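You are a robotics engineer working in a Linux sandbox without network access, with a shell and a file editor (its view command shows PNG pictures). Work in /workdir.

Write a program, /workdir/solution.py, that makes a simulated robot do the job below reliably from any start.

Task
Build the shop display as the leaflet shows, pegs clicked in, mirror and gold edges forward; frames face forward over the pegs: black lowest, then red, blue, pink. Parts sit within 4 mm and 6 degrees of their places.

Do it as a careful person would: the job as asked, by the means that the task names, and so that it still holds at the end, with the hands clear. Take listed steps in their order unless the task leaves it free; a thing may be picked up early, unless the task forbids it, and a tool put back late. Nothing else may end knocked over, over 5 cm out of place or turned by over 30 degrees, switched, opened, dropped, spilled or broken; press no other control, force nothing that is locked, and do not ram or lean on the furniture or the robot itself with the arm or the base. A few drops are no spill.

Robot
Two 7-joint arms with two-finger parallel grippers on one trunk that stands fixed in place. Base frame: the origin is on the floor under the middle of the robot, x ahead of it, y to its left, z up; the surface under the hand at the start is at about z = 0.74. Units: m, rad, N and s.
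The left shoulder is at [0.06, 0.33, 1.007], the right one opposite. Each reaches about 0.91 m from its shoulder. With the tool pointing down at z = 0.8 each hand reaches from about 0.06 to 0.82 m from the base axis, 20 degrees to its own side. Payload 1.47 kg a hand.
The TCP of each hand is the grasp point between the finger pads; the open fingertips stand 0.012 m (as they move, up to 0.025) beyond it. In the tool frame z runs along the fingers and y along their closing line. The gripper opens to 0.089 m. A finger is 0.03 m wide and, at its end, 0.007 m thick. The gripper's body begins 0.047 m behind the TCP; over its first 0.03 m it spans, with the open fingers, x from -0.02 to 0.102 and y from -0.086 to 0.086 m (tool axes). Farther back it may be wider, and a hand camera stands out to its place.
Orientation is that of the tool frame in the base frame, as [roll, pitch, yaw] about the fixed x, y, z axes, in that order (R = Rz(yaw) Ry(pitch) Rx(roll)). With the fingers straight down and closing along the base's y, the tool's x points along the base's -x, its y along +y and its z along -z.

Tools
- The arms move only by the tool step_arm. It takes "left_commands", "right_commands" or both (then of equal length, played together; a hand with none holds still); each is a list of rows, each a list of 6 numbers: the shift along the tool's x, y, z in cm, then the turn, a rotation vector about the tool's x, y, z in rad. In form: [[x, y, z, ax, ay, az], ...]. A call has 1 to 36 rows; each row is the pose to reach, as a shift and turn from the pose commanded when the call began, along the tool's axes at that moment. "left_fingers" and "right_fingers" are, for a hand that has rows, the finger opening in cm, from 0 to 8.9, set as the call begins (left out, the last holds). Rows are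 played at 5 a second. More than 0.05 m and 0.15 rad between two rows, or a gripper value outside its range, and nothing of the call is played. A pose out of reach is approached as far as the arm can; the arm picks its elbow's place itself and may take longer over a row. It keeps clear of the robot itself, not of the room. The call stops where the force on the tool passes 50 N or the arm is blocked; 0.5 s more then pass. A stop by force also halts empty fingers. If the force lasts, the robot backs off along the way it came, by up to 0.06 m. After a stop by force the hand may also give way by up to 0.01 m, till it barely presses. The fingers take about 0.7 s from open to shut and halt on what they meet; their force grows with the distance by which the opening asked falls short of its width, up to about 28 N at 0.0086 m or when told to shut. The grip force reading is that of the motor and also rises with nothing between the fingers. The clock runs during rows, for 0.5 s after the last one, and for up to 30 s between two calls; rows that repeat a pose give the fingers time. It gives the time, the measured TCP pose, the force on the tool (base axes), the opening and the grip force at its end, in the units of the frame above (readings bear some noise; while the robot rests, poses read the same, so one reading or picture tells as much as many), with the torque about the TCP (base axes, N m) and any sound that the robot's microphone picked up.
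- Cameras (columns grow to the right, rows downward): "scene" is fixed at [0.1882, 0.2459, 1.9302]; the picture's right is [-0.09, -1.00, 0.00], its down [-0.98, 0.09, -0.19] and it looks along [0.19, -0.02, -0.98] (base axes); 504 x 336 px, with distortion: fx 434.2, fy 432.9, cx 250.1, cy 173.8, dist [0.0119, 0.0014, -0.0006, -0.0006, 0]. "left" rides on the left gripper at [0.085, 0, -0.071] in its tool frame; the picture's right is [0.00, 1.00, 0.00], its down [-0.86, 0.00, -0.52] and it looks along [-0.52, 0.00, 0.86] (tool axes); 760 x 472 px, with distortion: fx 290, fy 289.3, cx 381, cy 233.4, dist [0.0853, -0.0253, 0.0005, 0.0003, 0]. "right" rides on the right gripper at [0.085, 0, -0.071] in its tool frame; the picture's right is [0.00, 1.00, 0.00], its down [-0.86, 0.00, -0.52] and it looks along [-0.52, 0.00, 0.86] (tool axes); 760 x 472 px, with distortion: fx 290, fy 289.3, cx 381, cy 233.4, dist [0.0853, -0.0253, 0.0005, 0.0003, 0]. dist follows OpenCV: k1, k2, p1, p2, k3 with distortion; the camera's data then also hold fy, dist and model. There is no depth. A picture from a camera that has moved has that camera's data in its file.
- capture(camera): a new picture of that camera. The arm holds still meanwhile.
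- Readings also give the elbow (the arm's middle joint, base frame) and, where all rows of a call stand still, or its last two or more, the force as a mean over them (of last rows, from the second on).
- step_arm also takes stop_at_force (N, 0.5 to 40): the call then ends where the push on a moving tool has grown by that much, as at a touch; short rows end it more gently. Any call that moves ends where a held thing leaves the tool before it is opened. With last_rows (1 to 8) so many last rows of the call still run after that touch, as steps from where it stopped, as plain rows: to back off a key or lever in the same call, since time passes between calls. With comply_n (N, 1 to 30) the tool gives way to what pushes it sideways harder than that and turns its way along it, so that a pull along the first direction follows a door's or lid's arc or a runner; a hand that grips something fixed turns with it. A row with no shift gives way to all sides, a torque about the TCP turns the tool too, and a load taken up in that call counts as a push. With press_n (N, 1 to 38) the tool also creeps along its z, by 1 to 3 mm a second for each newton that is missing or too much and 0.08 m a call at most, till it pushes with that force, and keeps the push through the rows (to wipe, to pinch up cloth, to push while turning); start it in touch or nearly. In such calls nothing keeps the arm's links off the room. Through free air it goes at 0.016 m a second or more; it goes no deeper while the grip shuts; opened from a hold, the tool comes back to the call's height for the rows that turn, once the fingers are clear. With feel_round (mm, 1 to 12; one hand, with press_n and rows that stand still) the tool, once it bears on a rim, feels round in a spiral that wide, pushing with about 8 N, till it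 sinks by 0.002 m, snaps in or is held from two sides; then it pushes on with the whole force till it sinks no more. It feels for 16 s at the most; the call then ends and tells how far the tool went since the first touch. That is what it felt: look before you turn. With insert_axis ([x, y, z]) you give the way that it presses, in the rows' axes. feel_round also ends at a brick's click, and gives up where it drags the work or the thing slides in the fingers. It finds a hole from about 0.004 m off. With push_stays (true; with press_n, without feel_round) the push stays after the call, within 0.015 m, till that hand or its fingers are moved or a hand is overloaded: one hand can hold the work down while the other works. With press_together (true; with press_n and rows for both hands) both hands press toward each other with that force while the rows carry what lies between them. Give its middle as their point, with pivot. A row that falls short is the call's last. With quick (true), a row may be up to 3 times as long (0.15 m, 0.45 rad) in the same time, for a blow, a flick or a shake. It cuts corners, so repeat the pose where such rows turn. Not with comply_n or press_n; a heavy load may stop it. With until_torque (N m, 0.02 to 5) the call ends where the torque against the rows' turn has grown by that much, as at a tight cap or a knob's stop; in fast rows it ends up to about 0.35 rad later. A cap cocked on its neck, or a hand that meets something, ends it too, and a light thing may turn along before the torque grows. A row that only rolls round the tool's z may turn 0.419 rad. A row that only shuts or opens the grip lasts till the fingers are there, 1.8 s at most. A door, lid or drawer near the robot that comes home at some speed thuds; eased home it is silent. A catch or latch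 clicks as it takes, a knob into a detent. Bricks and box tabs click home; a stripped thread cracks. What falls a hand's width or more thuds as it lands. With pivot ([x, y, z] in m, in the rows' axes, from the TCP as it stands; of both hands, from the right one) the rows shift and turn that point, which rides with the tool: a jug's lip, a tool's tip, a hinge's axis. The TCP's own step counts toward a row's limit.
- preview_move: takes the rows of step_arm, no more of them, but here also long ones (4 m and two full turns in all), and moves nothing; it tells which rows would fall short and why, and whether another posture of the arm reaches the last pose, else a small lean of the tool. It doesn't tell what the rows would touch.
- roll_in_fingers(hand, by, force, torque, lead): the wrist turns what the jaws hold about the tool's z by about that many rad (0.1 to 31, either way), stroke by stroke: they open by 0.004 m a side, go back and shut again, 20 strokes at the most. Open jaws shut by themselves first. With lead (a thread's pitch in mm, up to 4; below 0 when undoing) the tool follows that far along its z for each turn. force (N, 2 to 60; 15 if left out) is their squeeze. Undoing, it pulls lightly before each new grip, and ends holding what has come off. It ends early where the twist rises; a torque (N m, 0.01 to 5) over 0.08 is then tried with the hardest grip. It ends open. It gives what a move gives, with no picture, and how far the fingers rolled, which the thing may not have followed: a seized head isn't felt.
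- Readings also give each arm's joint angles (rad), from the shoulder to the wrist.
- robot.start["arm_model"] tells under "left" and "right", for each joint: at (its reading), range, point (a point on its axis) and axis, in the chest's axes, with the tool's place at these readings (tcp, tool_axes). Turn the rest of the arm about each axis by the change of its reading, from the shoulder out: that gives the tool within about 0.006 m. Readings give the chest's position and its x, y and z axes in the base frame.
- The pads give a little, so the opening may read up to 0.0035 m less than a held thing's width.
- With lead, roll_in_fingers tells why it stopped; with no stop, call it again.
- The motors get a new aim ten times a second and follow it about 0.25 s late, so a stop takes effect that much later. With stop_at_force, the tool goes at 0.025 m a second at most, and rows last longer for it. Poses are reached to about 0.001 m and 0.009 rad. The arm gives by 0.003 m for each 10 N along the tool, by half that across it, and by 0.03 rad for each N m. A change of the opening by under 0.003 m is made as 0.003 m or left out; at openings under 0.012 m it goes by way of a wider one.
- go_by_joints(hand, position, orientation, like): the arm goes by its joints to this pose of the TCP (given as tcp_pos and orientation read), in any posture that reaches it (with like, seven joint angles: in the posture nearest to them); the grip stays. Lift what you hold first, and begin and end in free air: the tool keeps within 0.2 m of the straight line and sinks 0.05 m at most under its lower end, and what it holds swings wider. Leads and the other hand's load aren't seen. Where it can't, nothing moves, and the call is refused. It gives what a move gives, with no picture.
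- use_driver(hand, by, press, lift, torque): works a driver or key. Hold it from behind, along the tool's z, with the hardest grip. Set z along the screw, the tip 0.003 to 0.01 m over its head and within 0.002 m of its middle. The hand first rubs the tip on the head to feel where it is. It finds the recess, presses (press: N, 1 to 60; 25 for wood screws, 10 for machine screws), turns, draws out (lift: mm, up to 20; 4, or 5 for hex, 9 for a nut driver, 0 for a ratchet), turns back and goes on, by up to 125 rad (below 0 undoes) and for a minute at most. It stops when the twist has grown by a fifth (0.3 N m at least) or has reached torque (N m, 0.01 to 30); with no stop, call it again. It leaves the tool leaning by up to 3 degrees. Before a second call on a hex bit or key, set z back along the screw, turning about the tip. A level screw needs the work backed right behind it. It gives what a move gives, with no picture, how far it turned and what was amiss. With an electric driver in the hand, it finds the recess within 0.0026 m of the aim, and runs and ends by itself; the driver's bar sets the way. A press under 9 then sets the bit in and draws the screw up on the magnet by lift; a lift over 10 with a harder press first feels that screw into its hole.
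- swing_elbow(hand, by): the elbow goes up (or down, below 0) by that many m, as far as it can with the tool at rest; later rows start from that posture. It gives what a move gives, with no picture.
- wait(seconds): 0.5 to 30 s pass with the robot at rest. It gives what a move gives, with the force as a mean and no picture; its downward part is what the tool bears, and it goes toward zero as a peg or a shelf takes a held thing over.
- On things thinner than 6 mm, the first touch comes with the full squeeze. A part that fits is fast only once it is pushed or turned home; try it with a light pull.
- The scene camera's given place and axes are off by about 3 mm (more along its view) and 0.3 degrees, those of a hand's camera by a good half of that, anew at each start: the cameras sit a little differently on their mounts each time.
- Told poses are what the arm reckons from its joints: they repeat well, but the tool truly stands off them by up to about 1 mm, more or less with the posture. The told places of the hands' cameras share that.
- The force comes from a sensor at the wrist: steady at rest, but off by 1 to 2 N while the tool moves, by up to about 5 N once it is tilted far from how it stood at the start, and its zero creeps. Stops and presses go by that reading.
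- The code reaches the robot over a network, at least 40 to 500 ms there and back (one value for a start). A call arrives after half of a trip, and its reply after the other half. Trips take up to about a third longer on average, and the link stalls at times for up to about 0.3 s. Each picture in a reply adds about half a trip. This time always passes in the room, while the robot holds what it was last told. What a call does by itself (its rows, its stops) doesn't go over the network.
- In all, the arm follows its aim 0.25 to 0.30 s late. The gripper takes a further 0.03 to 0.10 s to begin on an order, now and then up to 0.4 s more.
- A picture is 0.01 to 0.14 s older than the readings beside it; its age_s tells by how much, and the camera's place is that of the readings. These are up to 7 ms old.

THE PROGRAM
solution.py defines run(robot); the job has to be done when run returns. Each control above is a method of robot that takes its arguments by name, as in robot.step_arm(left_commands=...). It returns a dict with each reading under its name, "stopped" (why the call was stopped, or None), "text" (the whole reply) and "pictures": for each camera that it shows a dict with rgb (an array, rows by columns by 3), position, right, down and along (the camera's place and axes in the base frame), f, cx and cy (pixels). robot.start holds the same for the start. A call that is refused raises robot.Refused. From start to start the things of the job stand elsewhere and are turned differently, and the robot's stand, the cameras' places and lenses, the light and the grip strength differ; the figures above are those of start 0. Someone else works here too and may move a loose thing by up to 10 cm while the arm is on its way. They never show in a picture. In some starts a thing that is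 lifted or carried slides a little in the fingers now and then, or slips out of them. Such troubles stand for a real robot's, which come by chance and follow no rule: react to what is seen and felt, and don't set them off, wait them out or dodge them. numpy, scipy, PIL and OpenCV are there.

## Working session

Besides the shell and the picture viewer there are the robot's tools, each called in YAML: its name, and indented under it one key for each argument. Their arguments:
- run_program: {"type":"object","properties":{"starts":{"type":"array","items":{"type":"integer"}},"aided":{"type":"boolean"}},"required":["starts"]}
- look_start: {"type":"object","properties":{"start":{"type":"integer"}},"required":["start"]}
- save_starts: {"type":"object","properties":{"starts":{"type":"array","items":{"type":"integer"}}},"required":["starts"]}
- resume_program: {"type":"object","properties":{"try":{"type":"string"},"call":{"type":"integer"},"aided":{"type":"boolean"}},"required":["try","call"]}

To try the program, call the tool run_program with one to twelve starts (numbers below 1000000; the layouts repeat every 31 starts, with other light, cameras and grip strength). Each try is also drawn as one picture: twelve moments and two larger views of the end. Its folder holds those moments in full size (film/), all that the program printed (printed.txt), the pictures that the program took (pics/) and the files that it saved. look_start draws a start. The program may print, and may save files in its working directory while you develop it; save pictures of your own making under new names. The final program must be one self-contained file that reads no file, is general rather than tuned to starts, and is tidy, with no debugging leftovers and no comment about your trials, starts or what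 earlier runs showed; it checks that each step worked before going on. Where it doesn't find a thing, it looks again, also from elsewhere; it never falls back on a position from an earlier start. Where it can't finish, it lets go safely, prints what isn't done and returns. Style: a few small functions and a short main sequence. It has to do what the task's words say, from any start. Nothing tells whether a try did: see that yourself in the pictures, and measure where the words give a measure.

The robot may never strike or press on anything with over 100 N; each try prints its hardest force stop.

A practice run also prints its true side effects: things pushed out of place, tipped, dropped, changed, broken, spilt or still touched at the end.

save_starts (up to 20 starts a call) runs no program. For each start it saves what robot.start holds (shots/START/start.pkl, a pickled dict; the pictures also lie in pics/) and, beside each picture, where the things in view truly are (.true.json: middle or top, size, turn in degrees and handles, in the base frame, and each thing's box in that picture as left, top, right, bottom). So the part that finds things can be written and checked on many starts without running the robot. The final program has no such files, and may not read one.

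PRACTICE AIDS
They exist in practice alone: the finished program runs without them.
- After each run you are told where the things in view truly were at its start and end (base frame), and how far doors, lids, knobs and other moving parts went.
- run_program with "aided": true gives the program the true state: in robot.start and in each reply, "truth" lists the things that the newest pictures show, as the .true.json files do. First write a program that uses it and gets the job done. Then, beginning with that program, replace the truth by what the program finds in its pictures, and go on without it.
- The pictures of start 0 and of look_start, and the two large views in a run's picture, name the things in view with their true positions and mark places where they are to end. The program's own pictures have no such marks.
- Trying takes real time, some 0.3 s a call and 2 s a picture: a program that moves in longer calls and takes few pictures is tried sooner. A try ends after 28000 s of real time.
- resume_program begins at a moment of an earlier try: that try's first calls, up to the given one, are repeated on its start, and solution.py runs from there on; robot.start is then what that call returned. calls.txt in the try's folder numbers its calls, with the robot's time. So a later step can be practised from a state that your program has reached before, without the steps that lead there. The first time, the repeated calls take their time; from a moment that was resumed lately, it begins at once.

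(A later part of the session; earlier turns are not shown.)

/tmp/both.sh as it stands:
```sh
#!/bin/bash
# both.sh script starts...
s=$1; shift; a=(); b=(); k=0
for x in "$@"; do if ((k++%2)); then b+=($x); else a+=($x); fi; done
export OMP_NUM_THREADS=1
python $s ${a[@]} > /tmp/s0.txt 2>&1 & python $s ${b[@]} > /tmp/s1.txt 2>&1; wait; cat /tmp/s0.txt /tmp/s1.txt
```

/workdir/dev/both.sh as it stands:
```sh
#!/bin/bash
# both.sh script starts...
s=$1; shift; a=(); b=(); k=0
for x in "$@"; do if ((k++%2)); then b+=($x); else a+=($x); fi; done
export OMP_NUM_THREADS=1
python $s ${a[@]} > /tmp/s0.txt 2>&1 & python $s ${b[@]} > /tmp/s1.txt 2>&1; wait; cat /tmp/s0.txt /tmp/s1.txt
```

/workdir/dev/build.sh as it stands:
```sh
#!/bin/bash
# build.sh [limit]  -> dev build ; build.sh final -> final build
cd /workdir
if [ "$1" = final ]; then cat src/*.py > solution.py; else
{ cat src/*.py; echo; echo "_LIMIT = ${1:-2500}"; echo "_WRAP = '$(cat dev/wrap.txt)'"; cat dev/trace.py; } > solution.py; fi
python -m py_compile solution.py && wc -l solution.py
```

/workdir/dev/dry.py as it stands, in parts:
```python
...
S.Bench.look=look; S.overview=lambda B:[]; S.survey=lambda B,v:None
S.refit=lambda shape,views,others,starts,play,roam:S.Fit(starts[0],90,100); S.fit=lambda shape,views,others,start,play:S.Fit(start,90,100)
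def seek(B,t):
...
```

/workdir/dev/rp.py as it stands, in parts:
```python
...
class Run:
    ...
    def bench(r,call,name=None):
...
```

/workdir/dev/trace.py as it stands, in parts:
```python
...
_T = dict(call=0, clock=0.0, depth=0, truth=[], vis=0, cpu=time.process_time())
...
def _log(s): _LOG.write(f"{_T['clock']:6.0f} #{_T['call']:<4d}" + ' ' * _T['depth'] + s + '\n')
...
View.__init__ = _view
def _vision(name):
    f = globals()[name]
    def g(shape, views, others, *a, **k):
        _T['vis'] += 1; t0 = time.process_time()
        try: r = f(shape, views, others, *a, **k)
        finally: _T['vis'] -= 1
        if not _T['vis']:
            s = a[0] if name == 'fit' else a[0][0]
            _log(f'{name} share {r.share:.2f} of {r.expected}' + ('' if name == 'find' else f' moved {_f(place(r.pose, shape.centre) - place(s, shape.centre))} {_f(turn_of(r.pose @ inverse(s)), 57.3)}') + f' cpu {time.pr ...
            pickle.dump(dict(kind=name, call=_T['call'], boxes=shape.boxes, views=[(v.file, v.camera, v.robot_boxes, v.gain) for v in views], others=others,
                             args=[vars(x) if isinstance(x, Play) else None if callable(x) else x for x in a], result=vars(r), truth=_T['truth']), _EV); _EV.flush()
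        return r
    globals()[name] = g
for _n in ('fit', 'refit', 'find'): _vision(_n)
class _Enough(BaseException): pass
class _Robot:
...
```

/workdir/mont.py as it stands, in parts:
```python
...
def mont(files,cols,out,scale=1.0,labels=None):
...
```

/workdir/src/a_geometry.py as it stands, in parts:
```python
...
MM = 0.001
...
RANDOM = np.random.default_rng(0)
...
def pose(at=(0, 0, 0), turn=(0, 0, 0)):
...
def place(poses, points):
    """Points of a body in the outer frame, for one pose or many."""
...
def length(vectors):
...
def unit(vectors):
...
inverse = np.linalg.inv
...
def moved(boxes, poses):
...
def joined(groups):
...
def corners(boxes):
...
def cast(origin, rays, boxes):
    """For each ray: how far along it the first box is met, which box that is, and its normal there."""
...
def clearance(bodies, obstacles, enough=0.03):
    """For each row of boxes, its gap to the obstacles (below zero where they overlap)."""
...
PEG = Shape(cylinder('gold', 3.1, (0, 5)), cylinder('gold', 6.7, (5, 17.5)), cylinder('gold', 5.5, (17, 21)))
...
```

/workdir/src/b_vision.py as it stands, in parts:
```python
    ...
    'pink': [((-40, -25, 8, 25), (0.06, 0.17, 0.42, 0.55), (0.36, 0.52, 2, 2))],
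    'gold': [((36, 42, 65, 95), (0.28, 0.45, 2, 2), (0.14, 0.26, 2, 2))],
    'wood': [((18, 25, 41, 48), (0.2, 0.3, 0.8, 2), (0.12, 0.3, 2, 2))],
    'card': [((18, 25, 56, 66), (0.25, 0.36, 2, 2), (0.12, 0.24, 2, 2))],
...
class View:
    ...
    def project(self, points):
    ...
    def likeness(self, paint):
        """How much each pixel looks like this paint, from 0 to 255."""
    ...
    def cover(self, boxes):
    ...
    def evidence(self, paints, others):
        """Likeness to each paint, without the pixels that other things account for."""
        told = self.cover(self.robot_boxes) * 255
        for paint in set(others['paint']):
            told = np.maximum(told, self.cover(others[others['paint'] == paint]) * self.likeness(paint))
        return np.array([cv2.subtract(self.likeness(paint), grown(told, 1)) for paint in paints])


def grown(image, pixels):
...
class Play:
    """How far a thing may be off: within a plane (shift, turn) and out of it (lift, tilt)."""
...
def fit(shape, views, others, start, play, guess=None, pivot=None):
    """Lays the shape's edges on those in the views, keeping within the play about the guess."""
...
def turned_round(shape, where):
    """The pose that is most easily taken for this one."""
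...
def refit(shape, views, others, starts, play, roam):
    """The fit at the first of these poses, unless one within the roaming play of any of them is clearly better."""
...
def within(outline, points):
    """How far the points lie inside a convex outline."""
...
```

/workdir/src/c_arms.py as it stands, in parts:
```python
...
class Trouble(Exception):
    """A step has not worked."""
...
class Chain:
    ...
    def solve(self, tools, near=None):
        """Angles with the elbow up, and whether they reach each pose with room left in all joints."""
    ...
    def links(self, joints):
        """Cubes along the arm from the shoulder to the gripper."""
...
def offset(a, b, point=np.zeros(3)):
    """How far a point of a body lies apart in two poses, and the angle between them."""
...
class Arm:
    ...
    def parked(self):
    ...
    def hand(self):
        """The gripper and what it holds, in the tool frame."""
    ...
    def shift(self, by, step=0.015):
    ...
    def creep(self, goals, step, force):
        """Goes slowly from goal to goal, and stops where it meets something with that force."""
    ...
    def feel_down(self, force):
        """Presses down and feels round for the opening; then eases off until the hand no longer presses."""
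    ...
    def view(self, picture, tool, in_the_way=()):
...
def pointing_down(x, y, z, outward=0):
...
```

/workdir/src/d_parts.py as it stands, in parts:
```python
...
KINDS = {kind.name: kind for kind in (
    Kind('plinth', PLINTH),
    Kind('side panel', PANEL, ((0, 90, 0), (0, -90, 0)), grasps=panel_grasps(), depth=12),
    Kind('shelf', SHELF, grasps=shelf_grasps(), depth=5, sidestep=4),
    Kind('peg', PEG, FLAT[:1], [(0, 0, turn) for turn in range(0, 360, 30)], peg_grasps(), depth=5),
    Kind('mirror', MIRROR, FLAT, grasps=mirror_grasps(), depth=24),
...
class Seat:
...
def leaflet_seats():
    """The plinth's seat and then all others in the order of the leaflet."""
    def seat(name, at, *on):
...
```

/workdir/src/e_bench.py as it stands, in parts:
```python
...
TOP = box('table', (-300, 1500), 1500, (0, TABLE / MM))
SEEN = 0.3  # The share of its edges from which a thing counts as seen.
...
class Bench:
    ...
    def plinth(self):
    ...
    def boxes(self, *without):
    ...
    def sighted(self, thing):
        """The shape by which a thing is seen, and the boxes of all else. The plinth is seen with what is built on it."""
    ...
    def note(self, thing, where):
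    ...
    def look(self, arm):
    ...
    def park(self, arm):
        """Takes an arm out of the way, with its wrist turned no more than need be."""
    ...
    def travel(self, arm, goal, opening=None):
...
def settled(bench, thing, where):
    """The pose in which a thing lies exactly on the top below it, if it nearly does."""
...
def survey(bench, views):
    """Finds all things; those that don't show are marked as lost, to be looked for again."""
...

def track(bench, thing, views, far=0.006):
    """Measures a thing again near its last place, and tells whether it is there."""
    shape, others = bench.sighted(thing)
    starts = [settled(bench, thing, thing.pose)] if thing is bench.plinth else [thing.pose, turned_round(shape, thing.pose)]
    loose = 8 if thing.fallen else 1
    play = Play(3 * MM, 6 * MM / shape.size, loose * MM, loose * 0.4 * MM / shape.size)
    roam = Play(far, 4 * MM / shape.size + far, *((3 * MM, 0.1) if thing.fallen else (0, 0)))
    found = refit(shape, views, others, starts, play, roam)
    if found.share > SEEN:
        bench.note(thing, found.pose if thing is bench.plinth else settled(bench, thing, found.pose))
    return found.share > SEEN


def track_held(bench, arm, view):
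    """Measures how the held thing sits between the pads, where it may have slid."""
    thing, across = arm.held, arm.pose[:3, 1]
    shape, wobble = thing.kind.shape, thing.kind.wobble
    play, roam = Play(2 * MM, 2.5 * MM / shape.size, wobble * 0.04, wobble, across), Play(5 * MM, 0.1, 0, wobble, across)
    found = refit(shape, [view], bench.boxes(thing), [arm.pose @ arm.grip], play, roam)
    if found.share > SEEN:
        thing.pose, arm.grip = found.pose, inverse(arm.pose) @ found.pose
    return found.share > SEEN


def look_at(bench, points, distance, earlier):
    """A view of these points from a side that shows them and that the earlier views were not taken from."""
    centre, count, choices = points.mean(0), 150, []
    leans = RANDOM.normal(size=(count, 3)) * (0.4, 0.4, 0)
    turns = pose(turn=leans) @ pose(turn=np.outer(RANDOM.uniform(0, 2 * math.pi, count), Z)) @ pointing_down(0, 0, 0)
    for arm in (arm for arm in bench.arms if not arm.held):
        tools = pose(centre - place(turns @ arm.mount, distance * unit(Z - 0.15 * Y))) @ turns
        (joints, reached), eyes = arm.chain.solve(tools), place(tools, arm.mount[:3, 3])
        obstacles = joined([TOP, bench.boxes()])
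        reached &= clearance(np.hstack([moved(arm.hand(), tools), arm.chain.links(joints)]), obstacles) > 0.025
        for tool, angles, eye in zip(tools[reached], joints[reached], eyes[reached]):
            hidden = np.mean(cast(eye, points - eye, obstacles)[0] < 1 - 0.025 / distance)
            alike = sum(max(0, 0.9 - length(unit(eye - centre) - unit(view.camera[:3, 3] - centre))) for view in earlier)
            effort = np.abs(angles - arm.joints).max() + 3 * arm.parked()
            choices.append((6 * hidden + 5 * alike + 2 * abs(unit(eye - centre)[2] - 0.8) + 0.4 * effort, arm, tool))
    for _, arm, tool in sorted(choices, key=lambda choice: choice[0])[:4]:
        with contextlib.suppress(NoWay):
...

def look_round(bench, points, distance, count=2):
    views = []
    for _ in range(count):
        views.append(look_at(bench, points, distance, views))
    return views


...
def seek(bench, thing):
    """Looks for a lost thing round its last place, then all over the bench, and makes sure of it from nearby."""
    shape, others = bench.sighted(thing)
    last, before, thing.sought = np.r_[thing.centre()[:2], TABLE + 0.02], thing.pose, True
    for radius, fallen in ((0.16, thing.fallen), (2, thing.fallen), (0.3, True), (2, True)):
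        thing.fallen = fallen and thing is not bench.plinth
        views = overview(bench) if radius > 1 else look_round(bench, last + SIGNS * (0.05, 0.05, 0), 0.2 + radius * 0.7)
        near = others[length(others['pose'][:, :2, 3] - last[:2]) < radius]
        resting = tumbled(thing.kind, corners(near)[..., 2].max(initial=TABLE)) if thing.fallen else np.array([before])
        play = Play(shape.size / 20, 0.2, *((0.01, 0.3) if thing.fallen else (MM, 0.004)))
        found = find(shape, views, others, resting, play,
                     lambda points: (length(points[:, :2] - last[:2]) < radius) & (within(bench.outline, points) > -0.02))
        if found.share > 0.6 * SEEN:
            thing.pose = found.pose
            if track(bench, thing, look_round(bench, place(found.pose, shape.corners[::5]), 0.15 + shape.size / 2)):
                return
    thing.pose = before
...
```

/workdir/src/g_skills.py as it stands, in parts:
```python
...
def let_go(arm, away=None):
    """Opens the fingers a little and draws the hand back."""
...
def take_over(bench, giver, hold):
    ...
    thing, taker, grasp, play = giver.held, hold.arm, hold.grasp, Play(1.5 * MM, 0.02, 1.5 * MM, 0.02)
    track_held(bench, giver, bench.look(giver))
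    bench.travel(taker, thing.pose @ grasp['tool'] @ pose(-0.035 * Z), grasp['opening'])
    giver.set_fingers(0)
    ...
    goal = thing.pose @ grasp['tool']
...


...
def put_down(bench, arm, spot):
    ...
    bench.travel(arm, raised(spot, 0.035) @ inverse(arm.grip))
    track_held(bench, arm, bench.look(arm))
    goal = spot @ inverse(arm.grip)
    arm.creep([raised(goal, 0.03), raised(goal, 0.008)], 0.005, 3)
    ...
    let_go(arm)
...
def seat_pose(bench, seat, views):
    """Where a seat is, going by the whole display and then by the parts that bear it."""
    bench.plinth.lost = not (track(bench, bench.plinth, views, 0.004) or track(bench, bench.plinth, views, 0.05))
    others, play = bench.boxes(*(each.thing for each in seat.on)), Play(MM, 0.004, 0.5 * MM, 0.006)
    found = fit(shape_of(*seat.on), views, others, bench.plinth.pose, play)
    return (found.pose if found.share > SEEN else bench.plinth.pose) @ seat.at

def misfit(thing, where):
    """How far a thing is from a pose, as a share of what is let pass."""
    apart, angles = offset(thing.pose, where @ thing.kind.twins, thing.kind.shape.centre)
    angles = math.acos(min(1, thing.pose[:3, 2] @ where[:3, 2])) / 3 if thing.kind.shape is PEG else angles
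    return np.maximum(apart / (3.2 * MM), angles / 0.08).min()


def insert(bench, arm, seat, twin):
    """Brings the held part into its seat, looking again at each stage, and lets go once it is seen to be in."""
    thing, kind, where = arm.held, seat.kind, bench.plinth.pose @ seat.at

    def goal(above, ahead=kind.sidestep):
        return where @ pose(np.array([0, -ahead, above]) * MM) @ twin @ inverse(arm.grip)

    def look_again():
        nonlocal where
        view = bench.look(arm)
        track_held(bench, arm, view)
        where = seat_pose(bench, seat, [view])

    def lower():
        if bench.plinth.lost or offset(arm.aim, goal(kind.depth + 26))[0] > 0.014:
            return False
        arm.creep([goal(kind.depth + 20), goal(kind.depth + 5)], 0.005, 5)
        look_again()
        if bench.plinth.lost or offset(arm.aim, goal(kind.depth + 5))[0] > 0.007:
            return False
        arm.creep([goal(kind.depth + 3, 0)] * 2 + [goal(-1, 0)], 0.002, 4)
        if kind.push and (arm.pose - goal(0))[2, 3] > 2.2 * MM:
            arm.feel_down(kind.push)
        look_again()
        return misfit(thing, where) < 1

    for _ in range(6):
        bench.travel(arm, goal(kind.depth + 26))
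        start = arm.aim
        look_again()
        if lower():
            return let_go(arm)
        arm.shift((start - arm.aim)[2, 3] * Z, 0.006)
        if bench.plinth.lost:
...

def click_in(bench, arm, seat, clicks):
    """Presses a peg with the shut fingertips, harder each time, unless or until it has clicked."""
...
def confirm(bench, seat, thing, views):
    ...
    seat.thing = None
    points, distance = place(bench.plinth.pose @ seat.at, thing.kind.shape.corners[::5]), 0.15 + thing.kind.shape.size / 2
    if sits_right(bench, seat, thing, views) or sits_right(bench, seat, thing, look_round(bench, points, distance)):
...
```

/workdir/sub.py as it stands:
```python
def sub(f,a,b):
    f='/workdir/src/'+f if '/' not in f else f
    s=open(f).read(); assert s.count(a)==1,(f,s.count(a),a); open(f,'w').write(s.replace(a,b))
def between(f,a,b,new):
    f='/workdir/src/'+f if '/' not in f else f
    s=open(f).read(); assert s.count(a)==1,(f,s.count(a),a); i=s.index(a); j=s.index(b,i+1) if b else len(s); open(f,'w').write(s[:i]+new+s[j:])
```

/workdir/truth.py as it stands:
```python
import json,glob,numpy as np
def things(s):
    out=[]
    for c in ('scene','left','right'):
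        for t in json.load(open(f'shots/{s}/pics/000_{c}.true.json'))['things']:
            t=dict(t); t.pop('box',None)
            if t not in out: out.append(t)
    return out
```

```bash
cd /workdir && cp -r src /tmp/src_before && python - <<'E'
from sub import *
sub('b_vision.py',"""    'gold': [((36, 42, 65, 95), (0.28, 0.45, 2, 2), (0.14, 0.26, 2, 2))],
""","""    'gold': [((36, 42, 65, 95), (0.28, 0.45, 2, 2), (0.14, 0.26, 2, 2)),
             ((28, 36, 105, 122), (0.5, 0.62, 2, 2), (0.05, 0.1, 0.33, 0.45))],
""")
between('e_bench.py',"def track(bench","def look_round","""def track(bench, thing, views, far=0.006):
    \"\"\"Measures a thing again near its last place, and tells whether it is there.\"\"\"
    shape, others = bench.sighted(thing)
    starts = [settled(bench, thing, thing.pose)] if thing is bench.plinth else [thing.pose, turned_round(shape, thing.pose)]
    lift, tilt = (8 * MM, 3 * MM) if thing.fallen else (0.25 * MM, 0.3 * MM)
    roam = Play(far, 4 * MM / shape.size + far, *((3 * MM, 0.1) if thing.fallen else (0, 0)))
    found = refit(shape, views, others, starts, Play(3 * MM, 6 * MM / shape.size, lift, tilt / shape.size), roam)
    if found.share > SEEN:
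        bench.note(thing, found.pose if thing is bench.plinth else settled(bench, thing, found.pose))
    return found.share > SEEN


def track_held(bench, arm, aside=None):
    \"\"\"Measures how the held thing sits between the pads, where it may have slid, and gives the views.

    The other hand looks at it from aside as well if that is asked for or, unless it is declined, in doubt.
    \"\"\"
    thing, views = arm.held, [bench.look(arm)]
    shape, wobble, others, expected = thing.kind.shape, thing.kind.wobble, bench.boxes(thing), arm.pose @ arm.grip
    firm, free, roam = (Play(shift, shift / shape.size, wobble * 0.04, wobble, arm.pose[:3, 1]) for shift in (0.3 * MM, 2.5 * MM, 7 * MM))
    stayed, slid = (fit(shape, views, others, expected, play) for play in (firm, free))
    found = slid if slid.share > stayed.share + 0.04 else stayed
    if aside or aside is None and (found.share < 1.5 * SEEN or offset(found.pose, expected, shape.centre)[0] > 3 * MM):
        with contextlib.suppress(Trouble):
            views.append(look_at(bench, place(expected, shape.corners), 0.15 + shape.size / 2, views))
            found = refit(shape, views, others, [expected], free, roam)
    if found.share > SEEN:
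        thing.pose, arm.grip = found.pose, inverse(arm.pose) @ found.pose
    return views


def look_at(bench, points, distance, earlier):
    \"\"\"A view of these points from a side that shows them and that the earlier views were not taken from.\"\"\"
    centre, count, choices = points.mean(0), 200, []
    points = RANDOM.permutation(points)[:24]
    sizes, axes = np.linalg.svd(points - centre)[1:]
    faces = unit(1 / (sizes + MM))[:, None] * axes
    leans = RANDOM.normal(size=(count, 3)) * (0.4, 0.4, 0)
    turns = pose(turn=leans) @ pose(turn=np.outer(RANDOM.uniform(0, 2 * math.pi, count), Z)) @ pointing_down(0, 0, 0)
    for arm in (arm for arm in bench.arms if not arm.held):
        other = bench.other(arm)
        obstacles = joined([TOP, bench.boxes(), *[other.boxes()] * bool(other.held)])
        tools = pose(centre - place(turns @ arm.mount, distance * unit(Z - 0.15 * Y))) @ turns
        (joints, reached), eyes = arm.chain.solve(tools), place(tools, arm.mount[:3, 3])
        reached &= clearance(np.hstack([moved(arm.hand(), tools), arm.chain.links(joints)]), obstacles) > 0.025
        for tool, angles, eye in zip(tools[reached], joints[reached], eyes[reached]):
            way, hidden = unit(eye - centre), np.mean(cast(eye, points - eye, obstacles)[0] < 1 - 0.025 / distance)
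            alike = sum(max(0, 0.9 - length(way - unit(view.camera[:3, 3] - centre))) for view in earlier)
            effort = np.abs(angles - arm.joints).max() + 3 * arm.parked()
            choices.append((6 * hidden + 5 * alike + 2 * abs(way[2] - 0.8) - 4 * length(faces @ way) + 0.4 * effort, arm, tool))
    for _, arm, tool in sorted(choices, key=lambda choice: choice[0])[:4]:
        with contextlib.suppress(NoWay):
            bench.travel(arm, tool)
            return bench.look(arm)
    raise Trouble('no place to look from')


""")
sub('e_bench.py',"place(found.pose, shape.corners[::5])","place(found.pose, shape.corners)")
sub('g_skills.py',"thing.kind.shape.corners[::5]","thing.kind.shape.corners")
sub('g_skills.py',"    track_held(bench, giver, bench.look(giver))\n","    track_held(bench, giver, aside=False)\n")
sub('g_skills.py',"    track_held(bench, arm, bench.look(arm))\n","    track_held(bench, arm)\n")
sub('g_skills.py',"Play(MM, 0.004, 0.5 * MM, 0.006)\n    found = fit(shape_of(*seat.on), views, others, bench.plinth.pose, play)","Play(0.4 * MM, 0.002, 0.2 * MM, 0.0005)\n    found = fit(shape_of(*seat.on), views, others, bench.plinth.pose, play, pivot=seat.at[:3, 3])")
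between('g_skills.py',"def misfit","def click_in",'''def misfit(thing, where):
    """How far a thing is from a pose, as a share of what is let pass."""
    shape, poses = thing.kind.shape, where @ thing.kind.twins
    apart, angles = offset(thing.pose, poses, shape.centre)
    angles = math.acos(min(1, thing.pose[:3, 2] @ where[:3, 2])) / 3 if shape is PEG else angles
    proud = place(thing.pose - poses, shape.corners)[..., 2].max(1) * bool(thing.kind.push)
    return np.maximum(np.maximum(apart, 0.85 * proud) / (3.2 * MM), angles / 0.08).min()


def insert(bench, arm, seat, twin):
    """Brings the held part into its seat, looking again at each stage, and lets go once it is seen to be in."""
    thing, kind, where = arm.held, seat.kind, bench.plinth.pose @ seat.at

    def goal(above, ahead=kind.sidestep):
        return where @ pose(np.array([0, -ahead, above]) * MM) @ twin @ inverse(arm.grip)

    def look_again(aside=None):
        nonlocal where
        where = seat_pose(bench, seat, track_held(bench, arm, aside))
        return misfit(thing, where) < 1

    def lower():
        if bench.plinth.lost or offset(arm.aim, goal(kind.depth + 26))[0] > 0.014:
            return False
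        arm.creep([goal(kind.depth + 20), goal(kind.depth + 5)], 0.005, 5)
        look_again(False)
        if bench.plinth.lost or offset(arm.aim, goal(kind.depth + 5))[0] > 0.007:
            return False
        arm.creep([goal(kind.depth + 3, 0)] * 2 + [goal(-1, 0)], 0.002, 4)
        if kind.push and (arm.pose - goal(0))[2, 3] > 2.2 * MM:
            arm.feel_down(kind.push)
        return look_again(False) or look_again(True)

    for _ in range(5):
        bench.travel(arm, goal(kind.depth + 26))
        start = arm.aim
        look_again()
        if lower():
            return let_go(arm)
        arm.shift((start - arm.aim)[2, 3] * Z, 0.006)
        if bench.plinth.lost:
            bench.park(arm)
            seek(bench, bench.plinth)
            where = bench.plinth.pose @ seat.at
    raise Trouble(f'the {kind.name} does not go into its place')


''')
sub('/workdir/dev/trace.py',"class _Enough","""_fill = fill
def fill(bench, seat):
    if all(s.thing for s in seat.on):
        try: _fill(bench, seat)
        except Trouble as e: print('GAVE UP', e); _log('GAVE UP ' + str(e))
class _Enough""")
sub('/workdir/dev/trace.py',"pickle.dump(dict(kind=name, call=_T['call'], boxes=shape.boxes,","pickle.dump(dict(kind=name, call=_T['call'], names=_names(shape), boxes=shape.boxes,")
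sub('/workdir/dev/trace.py',"def _vision(name):","""_shape_of, _SHAPES = shape_of, {}
def shape_of(*seats):
    r = _shape_of(*seats); _SHAPES[id(r)] = [next(k for k, s in enumerate(leaflet_seats()) if s.kind is seat.kind and np.allclose(s.at, seat.at)) for seat in seats]; return r
def _names(shape): return _SHAPES.get(id(shape)) or next((k.name for k in KINDS.values() if k.shape is shape), '')
def _vision(name):""")
E
cat dev/off.py | head -70
```

```text
# offline planner test with perfect perception
import sys; sys.path.insert(0,'/workdir')
from dv import *; from truth import things; import time,pickle
S=load('h'); np.set_printoptions(precision=2,suppress=True,linewidth=170)
def scene(s):
    class R: start=pickle.load(open(f'/workdir/shots/{s}/start.pkl','rb'))
    B=S.Bench(R); B.outline,L=pickle.load(open(f'/workdir/view/sv{s}.pkl','rb'))
    B.outline=cv2.convexHull(np.r_[B.outline,B.outline-[0.75,0]*(B.outline[:,:1]>B.outline[:,0].max()-0.05)].astype('f4'))[:,0]
    kinds={**S.KINDS,**{k.name:k for g in S.STOCK for k,_ in g}}
    B.things=[S.Thing(kinds[n],p,l) for n,p,l in L]; B.seats[0].thing=B.things[0]
    TT=[true_pose(S,t) for t in things(s)]
    for t in B.things:
        if t.lost:
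            key=[k for k in('header','frame','peg') if k in t.kind.name]
            for kk,_,T in TT:
                if [kk]==key and min(np.linalg.norm(o.centre()-S.place(T,t.kind.shape.centre)) for o in B.things if not o.lost and key[0] in o.kind.name or o is B.things[0])>0.016:
                    t.pose=S.settled(B,t,T); t.lost=False; break
    for a in B.arms: a.aim=a.pose=a.rest; a.joints=a.chain.solve(a.rest[None])[0][0]
    return B
def desc(t,p):
    g=p.first.grasp; z=(t.pose@g['entry'])[2,2]
    return f"{p.first.arm.side[0]}{'~' if abs(g['entry']-g['tool']).max()>1e-6 else ''}{np.degrees(np.arccos(np.clip(-z,-1,1))):.0f}"+('A' if p.spot is not None else 'H' if p.second else '')+f":{p.cost:.0f}"
if __name__=='__main__':
  for s in map(int,sys.argv[1:]):
    B=scene(s); line=f'{s:2d}'; t0=time.time()
    for seat in B.seats[1:]:
        C=sorted([t for t in B.loose() if t.kind is seat.kind],key=lambda t:(t.lost,t.pose[0,3])); out=''
        st=S.Seating(B,seat,B.boxes(*C)); t=C[0]
        for k in range(3):
            for t in C:
                p=S.Plan() if t.lost else S.best_plan(B,t,st)
                if p.first: break
            else:
                t=C[0]; free=np.isfinite(S.pick_costs(B,t,S.box('grey',1,1,1))).any()
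                out+='?' if t.lost else 'SEAT!' if np.isinf(st.costs).all() else 'PLAN!' if np.isfinite(S.pick_costs(B,t,B.boxes(t))).any() else 'BLOCK!' if free else 'FAR!'; break
            out+=desc(t,p)+'>'*(p.spot is not None)
            if p.spot is None: break
            t.pose=p.spot; C=[t]
        seat.thing=t; t.lost=False; B.note(B.plinth,B.plinth.pose); line+=f' {seat.kind.name[:2].upper()} {out}'
    print(line,f'{time.time()-t0:.0f}s',flush=True)
```

```bash
cd /workdir && python - <<'E'
from sub import *
sub('e_bench.py',"""            found = refit(shape, views, others, [expected], free, roam)
""","""            found = refit(shape, views, others, [expected], free, roam)
            bench.park(bench.other(arm))
""")
E
ls dev; cat > /tmp/sv.py <<'E'
import sys; sys.path.insert(0,'/workdir/dev'); from ev import *
from truth import things
for n in sys.argv[1:]:
    r=Run(n); E=[e for e in r.ev if e['kind']=='find']; e=E[0]; vs=[r.view(v) for v in e['views']]
    B=r.bench(30); B.things=[]; B.outline=None
    t0=time.time(); S.survey(B,vs); T=things(int(n.split('_')[1])); out=[]
    for t in B.things:
        if t.kind.name=='peg' or 'frame' in t.kind.name or t.lost:
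            key='frame' if 'frame' in t.kind.name else KEY.get(t.kind.name,'?'); C=[x for x in T if key in x['name']]
            c=t.centre(); x=min(C,key=lambda x:np.linalg.norm(c-x['centre'])) if C else None
            d=np.linalg.norm(c-x['centre'])*1000 if x else 999
            yaw=np.degrees(np.arctan2(t.pose[1,2],t.pose[0,2]))
            out.append(f"{t.kind.name[:3]}{'LOST'*int(t.lost)} {d:.0f}"+(f"/{(yaw-x['yaw'])%360:.0f}" if key=='peg' and d<15 else ''))
    print(n,' '.join(out),f'{time.time()-t0:.0f}s',flush=True)
E
dev/both.sh /tmp/sv.py 015_0 015_1 015_4 015_6 015_9 015_11 015_15 015_26
```

```text
both.sh
build.sh
dry.py
ev.py
kin.py
lg.py
lib0.py
lib1.py
off.py
rp.py
sv.py
t1.py
t2.py
t3.py
t4.py
t5.py
t6.py
t7.py
t8.py
topview.py
trace.py
wrap.txt
015_0 bla 8 red 8 blu 8 pin 8 peg 1/358 peg 132 peg 1/344 peg 434 12s
015_4 bla 8 red 9 blu 8 pin 9 peg 2/272 peg 105 peg 3/176 peg 88 12s
015_9 bla 9 red 10 blu 8 pin 10 peg 432 peg 2/352 peg 3/101 peg 79 13s
015_15 bla 8 red 8 blu 9 pin 9 peg 246 peg 120 peg 1/356 peg 666 12s
015_1 bla 8 red 8 blu 7 pin 8 peg 1/0 peg 57 peg 1/1 peg 135 11s
015_6 blaLOST 252 red 8 blu 7 pin 8 peg 458 peg 147 peg 621 peg 239 13s
015_11 bla 9 red 6 blu 8 pin 7 peg 2/358 peg 66 peg 4/178 peg 161 11s
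015_26 bla 9 red 8 blu 8 pin 7 peg 2/357 peg 102 peg 1/7 peg 203 13s
```

```bash
cd /workdir && python - <<'E'
import sys; sys.path.insert(0,'dev'); from ev import *
from truth import things
r=Run('015_6'); e=[e for e in r.ev if e['kind']=='find'][0]; vs=[r.view(v) for v in e['views']]
T=[t for t in things(6) if 'frame' in t['name']]; print(T)
B=r.bench(30); 
for t in B.things:
    if 'frame' in t.kind.name: print(t.kind.name,t.centre(),t.lost)
known=[t.centre() for t in B.things if 'frame' in t.kind.name and not t.lost]
c=max(T,key=lambda t:min(np.linalg.norm(k-t['centre']) for k in known))['centre']; print(c, S.within(B.outline,np.array(c)))
ims=[]
for v in vs:
    px,d=v.project(np.array(c)); 
    if d>0 and 0<px[0]<760 and 0<px[1]<472:
        a=np.clip(px-[80,60],0,[600,352]).astype(int); ims.append(cv2.resize(v.rgb[a[1]:a[1]+120,a[0]:a[0]+160][::-1,::-1],None,fx=3,fy=3,interpolation=cv2.INTER_CUBIC)); ims.append(cv2.cvtColor(cv2.resize(v.likeness('black')[a[1]:a[1]+120,a[0]:a[0]+160][::-1,::-1],None,fx=3,fy=3,interpolation=cv2.INTER_NEAREST),cv2.COLOR_GRAY2RGB))
mont(ims,2,'view/a.png')
E
python dev/lg.py 015_6 18 72 | cut -c1-150 | grep -v "move \|step" | head -40
```

```text
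[{'name': 'display frame', 'centre': [0.427, -0.15, 0.763], 'size': [0.137, 0.013, 0.047], 'yaw': 81.0, 'tilt': 0, 'foot_top_z': [0.74, 0.787]}, {'name': 'display frame', 'centre': [0.215, -0.109, 0.763], 'size': [0.137, 0.013, 0.047], 'yaw': -96.0, 'tilt': 0, 'foot_top_z': [0.74, 0.787]}, {'name': 'display frame', 'centre': [0.517, -0.16, 0.763], 'size': [0.137, 0.013, 0.047], 'yaw': -81.0, 'tilt': 0, 'foot_top_z': [0.74, 0.787]}, {'name': 'display frame', 'centre': [0.278, -0.149, 0.763], 'size': [0.137, 0.013, 0.047], 'yaw': -109.0, 'tilt': 0, 'foot_top_z': [0.74, 0.787]}]
black frame [0.17 0.13 0.76] True
red frame [ 0.22 -0.11  0.76] False
blue frame [ 0.52 -0.16  0.76] False
pink frame [ 0.29 -0.15  0.76] False
[0.427, -0.15, 0.763] 0.24199999761554078
18  fit share 0.72 of 288 moved (-0.2 -1.0 0.6) (0 0 0.1)
18  fit share 0.72 of 288 moved (0 0 0.0) (0 0 0.0)
18 survey
18  find share 0.69 of 560
18  find share 0.72 of 573
18  find share 0.68 of 1077
18  find share 0.75 of 1123
18  find share 0.80 of 124
18  find share 0.53 of 151
18  find share 0.46 of 148
18  find share 0.53 of 151
18  find share 0.46 of 148
18  find share 0.46 of 148
18  find share 0.83 of 112
18  find share 0.83 of 112
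18  find share 0.14 of 1252
18  find share 0.73 of 776
18  find share 0.67 of 1723
18  find share 0.66 of 899
18  find share 0.54 of 1743
18  find share 0.52 of 1022
18  find share 0.70 of 493
18  find share 0.59 of 458
18    plinth (413 199 740) yaw -90.1 tilt 0.0
18    mirror rack (468 53 740) yaw -4.0 tilt 0.0
18    mirror (468 53 744) yaw -4.0 tilt 0.0
18    name plate (463 -19 746) yaw -4.0 tilt 0.0
18    panel rack (437 369 740) yaw -99.1 tilt 0.0
18    side panel (441 393 744) yaw -99.1 tilt 0.0
18    side panel (433 345 744) yaw -99.1 tilt 0.0
18    rails (441 557 740) yaw -99.3 tilt 0.0
18    shelf (326 576 752) yaw -99.3 tilt 0.0
18    shelf (403 564 752) yaw -99.3 tilt 0.0
18    shelf (480 551 752) yaw -99.3 tilt 0.0
18    shelf (557 539 752) yaw -99.3 tilt 0.0
18    leaflet (685 451 740) yaw -86.4 tilt 0.0
18    carton (802 -326 740) yaw -92.9 tilt 0.0
18    dish (231 347 740) yaw -167.9 tilt 0.0
18    header (466 17 746) yaw -4.0 tilt 0.0
18    black frame (182 130 740) yaw 90.1 tilt 0 LOST
```

View /workdir/view/a.png

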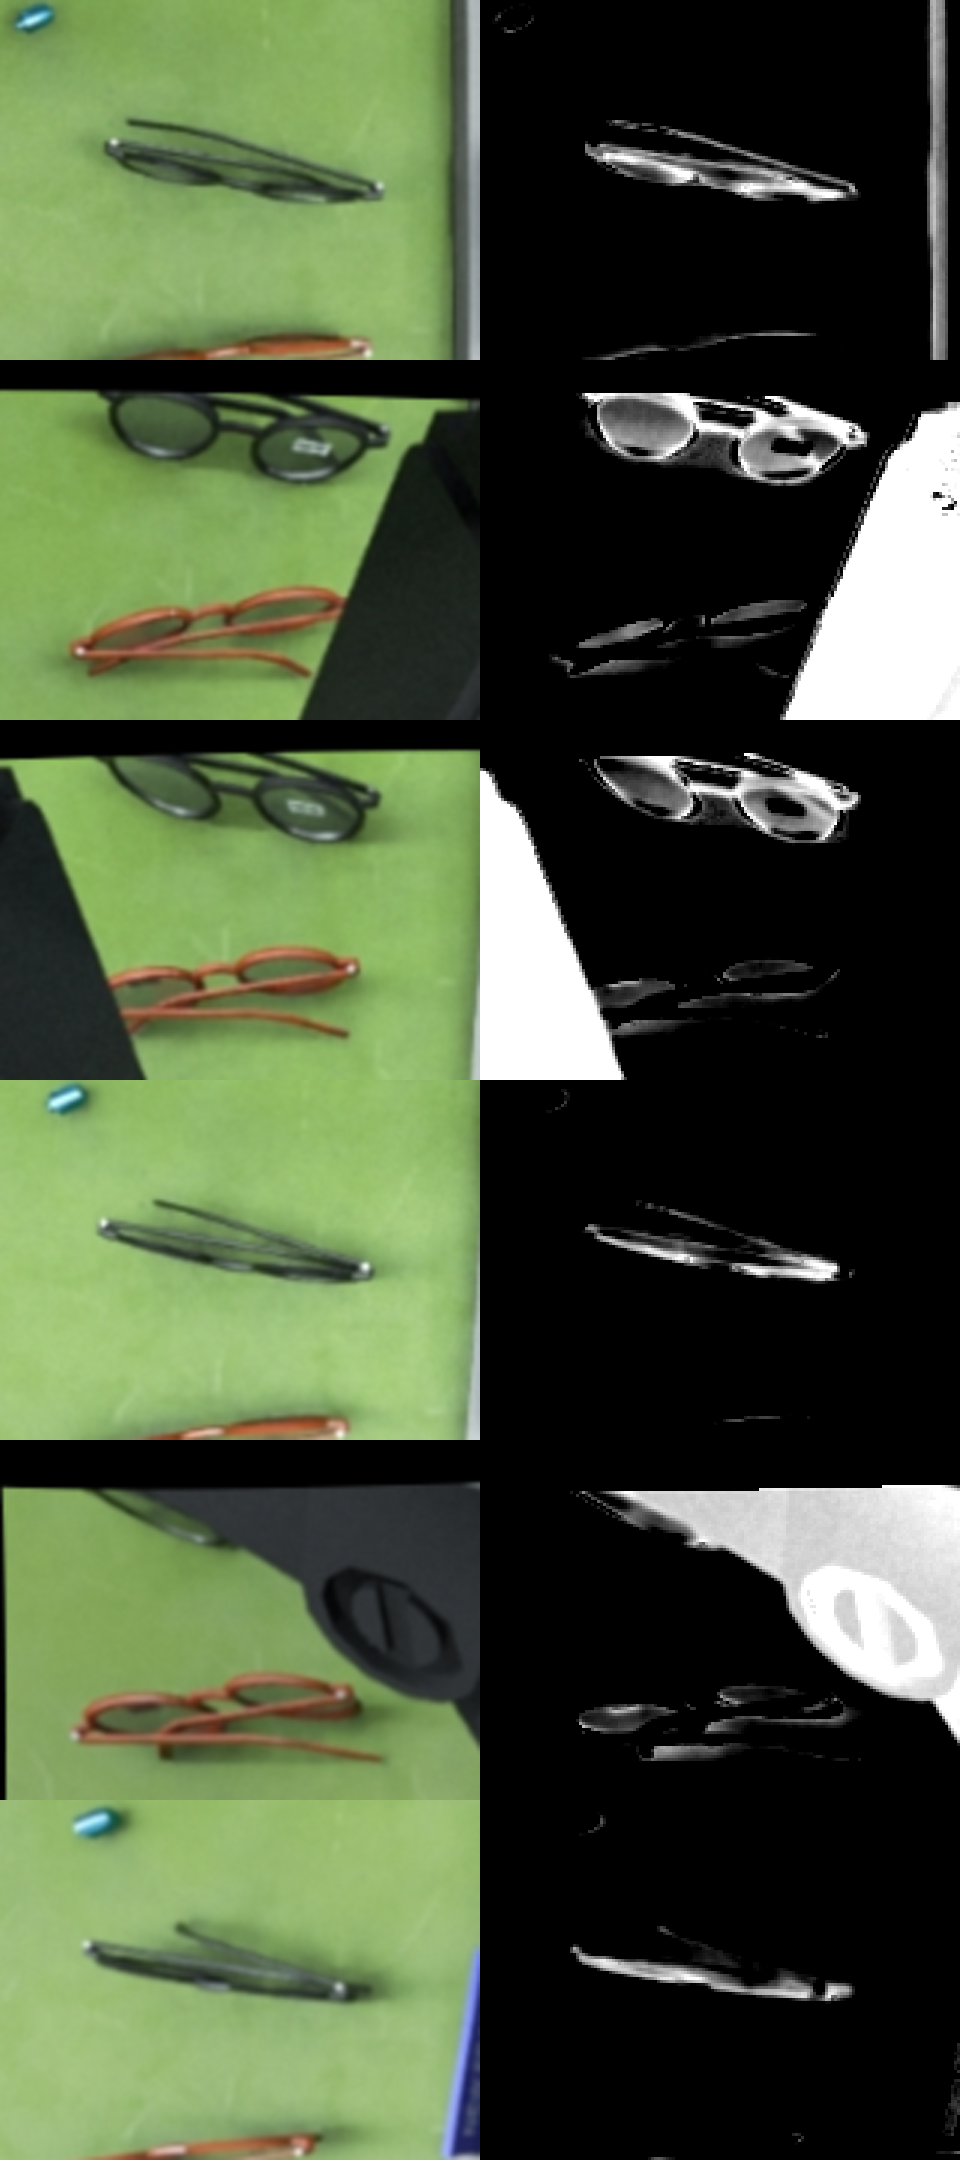

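```bash
cd /workdir && python - <<'E'
from sub import *
sub('b_vision.py','''        """Likeness to each paint, without the pixels that other things account for."""
        told = self.cover(self.robot_boxes) * 255
''','''        """Likeness to each paint, without the pixels that the robot and other things account for."""
        told = np.maximum(self.cover(self.robot_boxes) * 255, grown(255 - grown(255 - self.likeness('black'), 9), 9) * ('black' in paints))
''')
E
dev/both.sh /tmp/sv.py 015_0 015_1 015_4 015_6 015_9 015_11 015_15 015_26; cat dev/sv.py | head -30
```

```text
015_0 bla 8 red 8 blu 8 pin 8 peg 1/358 peg 132 peg 1/280 peg 434 14s
015_4 bla 8 red 9 blu 8 pin 9 peg 1/359 peg 105 peg 3/354 peg 87 14s
015_9 bla 9 red 10 blu 8 pin 10 peg 432 peg 3/144 peg 1/179 peg 81 11s
015_15 bla 8 red 8 blu 9 pin 9 peg 246 peg 120 peg 1/356 peg 666 12s
015_1 bla 8 red 8 blu 7 pin 8 peg 1/0 peg 57 peg 1/1 peg 135 11s
015_6 bla 8 red 8 blu 7 pin 8 peg 458 peg 148 peg 622 peg 0/351 12s
015_11 bla 9 red 6 blu 8 pin 7 peg 2/359 peg 66 peg 3/191 peg 161 12s
015_26 bla 9 red 8 blu 8 pin 8 peg 2/357 peg 102 peg 1/6 peg 202 12s
import sys; sys.path.insert(0,'/workdir')
from dv import *; from truth import things; import time,pickle
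S=load('e'); np.set_printoptions(precision=1,suppress=True,linewidth=170); cv2.setNumThreads(1)
for s in map(int,sys.argv[1:]):
    class R: start=pickle.load(open(f'/workdir/shots/{s}/start.pkl','rb'))
    V,_=survey_views(S,s); TT=[true_pose(S,t) for t in things(s)]; B=S.Bench(R); t0=time.time(); S.survey(B,V); line=f'{s:2d}'
    for t in B.things:
        key=[k for k in('plinth','side','shelf','mirror','header','plate','frame','peg') if k in t.kind.name and 'rack' not in t.kind.name]; c=t.kind.shape.centre*(key!=['frame'])
        if t.lost: line+=f' | {t.kind.name} LOST'; continue
        C=[T for kk,_,T in TT if [kk]==key]
        if C:
            T=min(C,key=lambda T:np.linalg.norm(S.place(T,c)-S.place(t.pose,c))); d=np.linalg.norm(S.place(T,c)-S.place(t.pose,c))*1000
            a=np.degrees(np.arccos(np.clip(T[:3,2]@t.pose[:3,2],-1,1))) if key==['peg'] else min(np.degrees(S.offset(T@w,t.pose)[1]) for w in t.kind.twins)
            if (d>4 or a>(15 if key==['peg'] else 3)) and not(key==['peg'] and d>25): line+=f' | {t.kind.name} {d:.0f}/{a:.0f}'
    print(line,f'{time.time()-t0:.0f}s',flush=True)
    pickle.dump((B.outline,[(t.kind.name,t.pose,t.lost) for t in B.things]),open(f'/workdir/view/sv{s}.pkl','wb'))
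```

```bash
cd /workdir && sed -i 's/S.fit=lambda shape,views,others,start,play:/S.fit=lambda shape,views,others,start,play,**k:/' dev/dry.py && timeout 550 dev/both.sh dev/dry.py 1 9; dev/build.sh 1000
```

```text
 1 sid sid she she she she H peg put H peg H peg put H peg mir hea nam bla red blu pin [the display is built] robot 684s pics 121 cpu 32s
 9 sid sid she she she she H peg H peg H peg put H peg mir hea nam bla red blu pin [the display is built] robot 659s pics 117 cpu 32s
1815 solution.py
```

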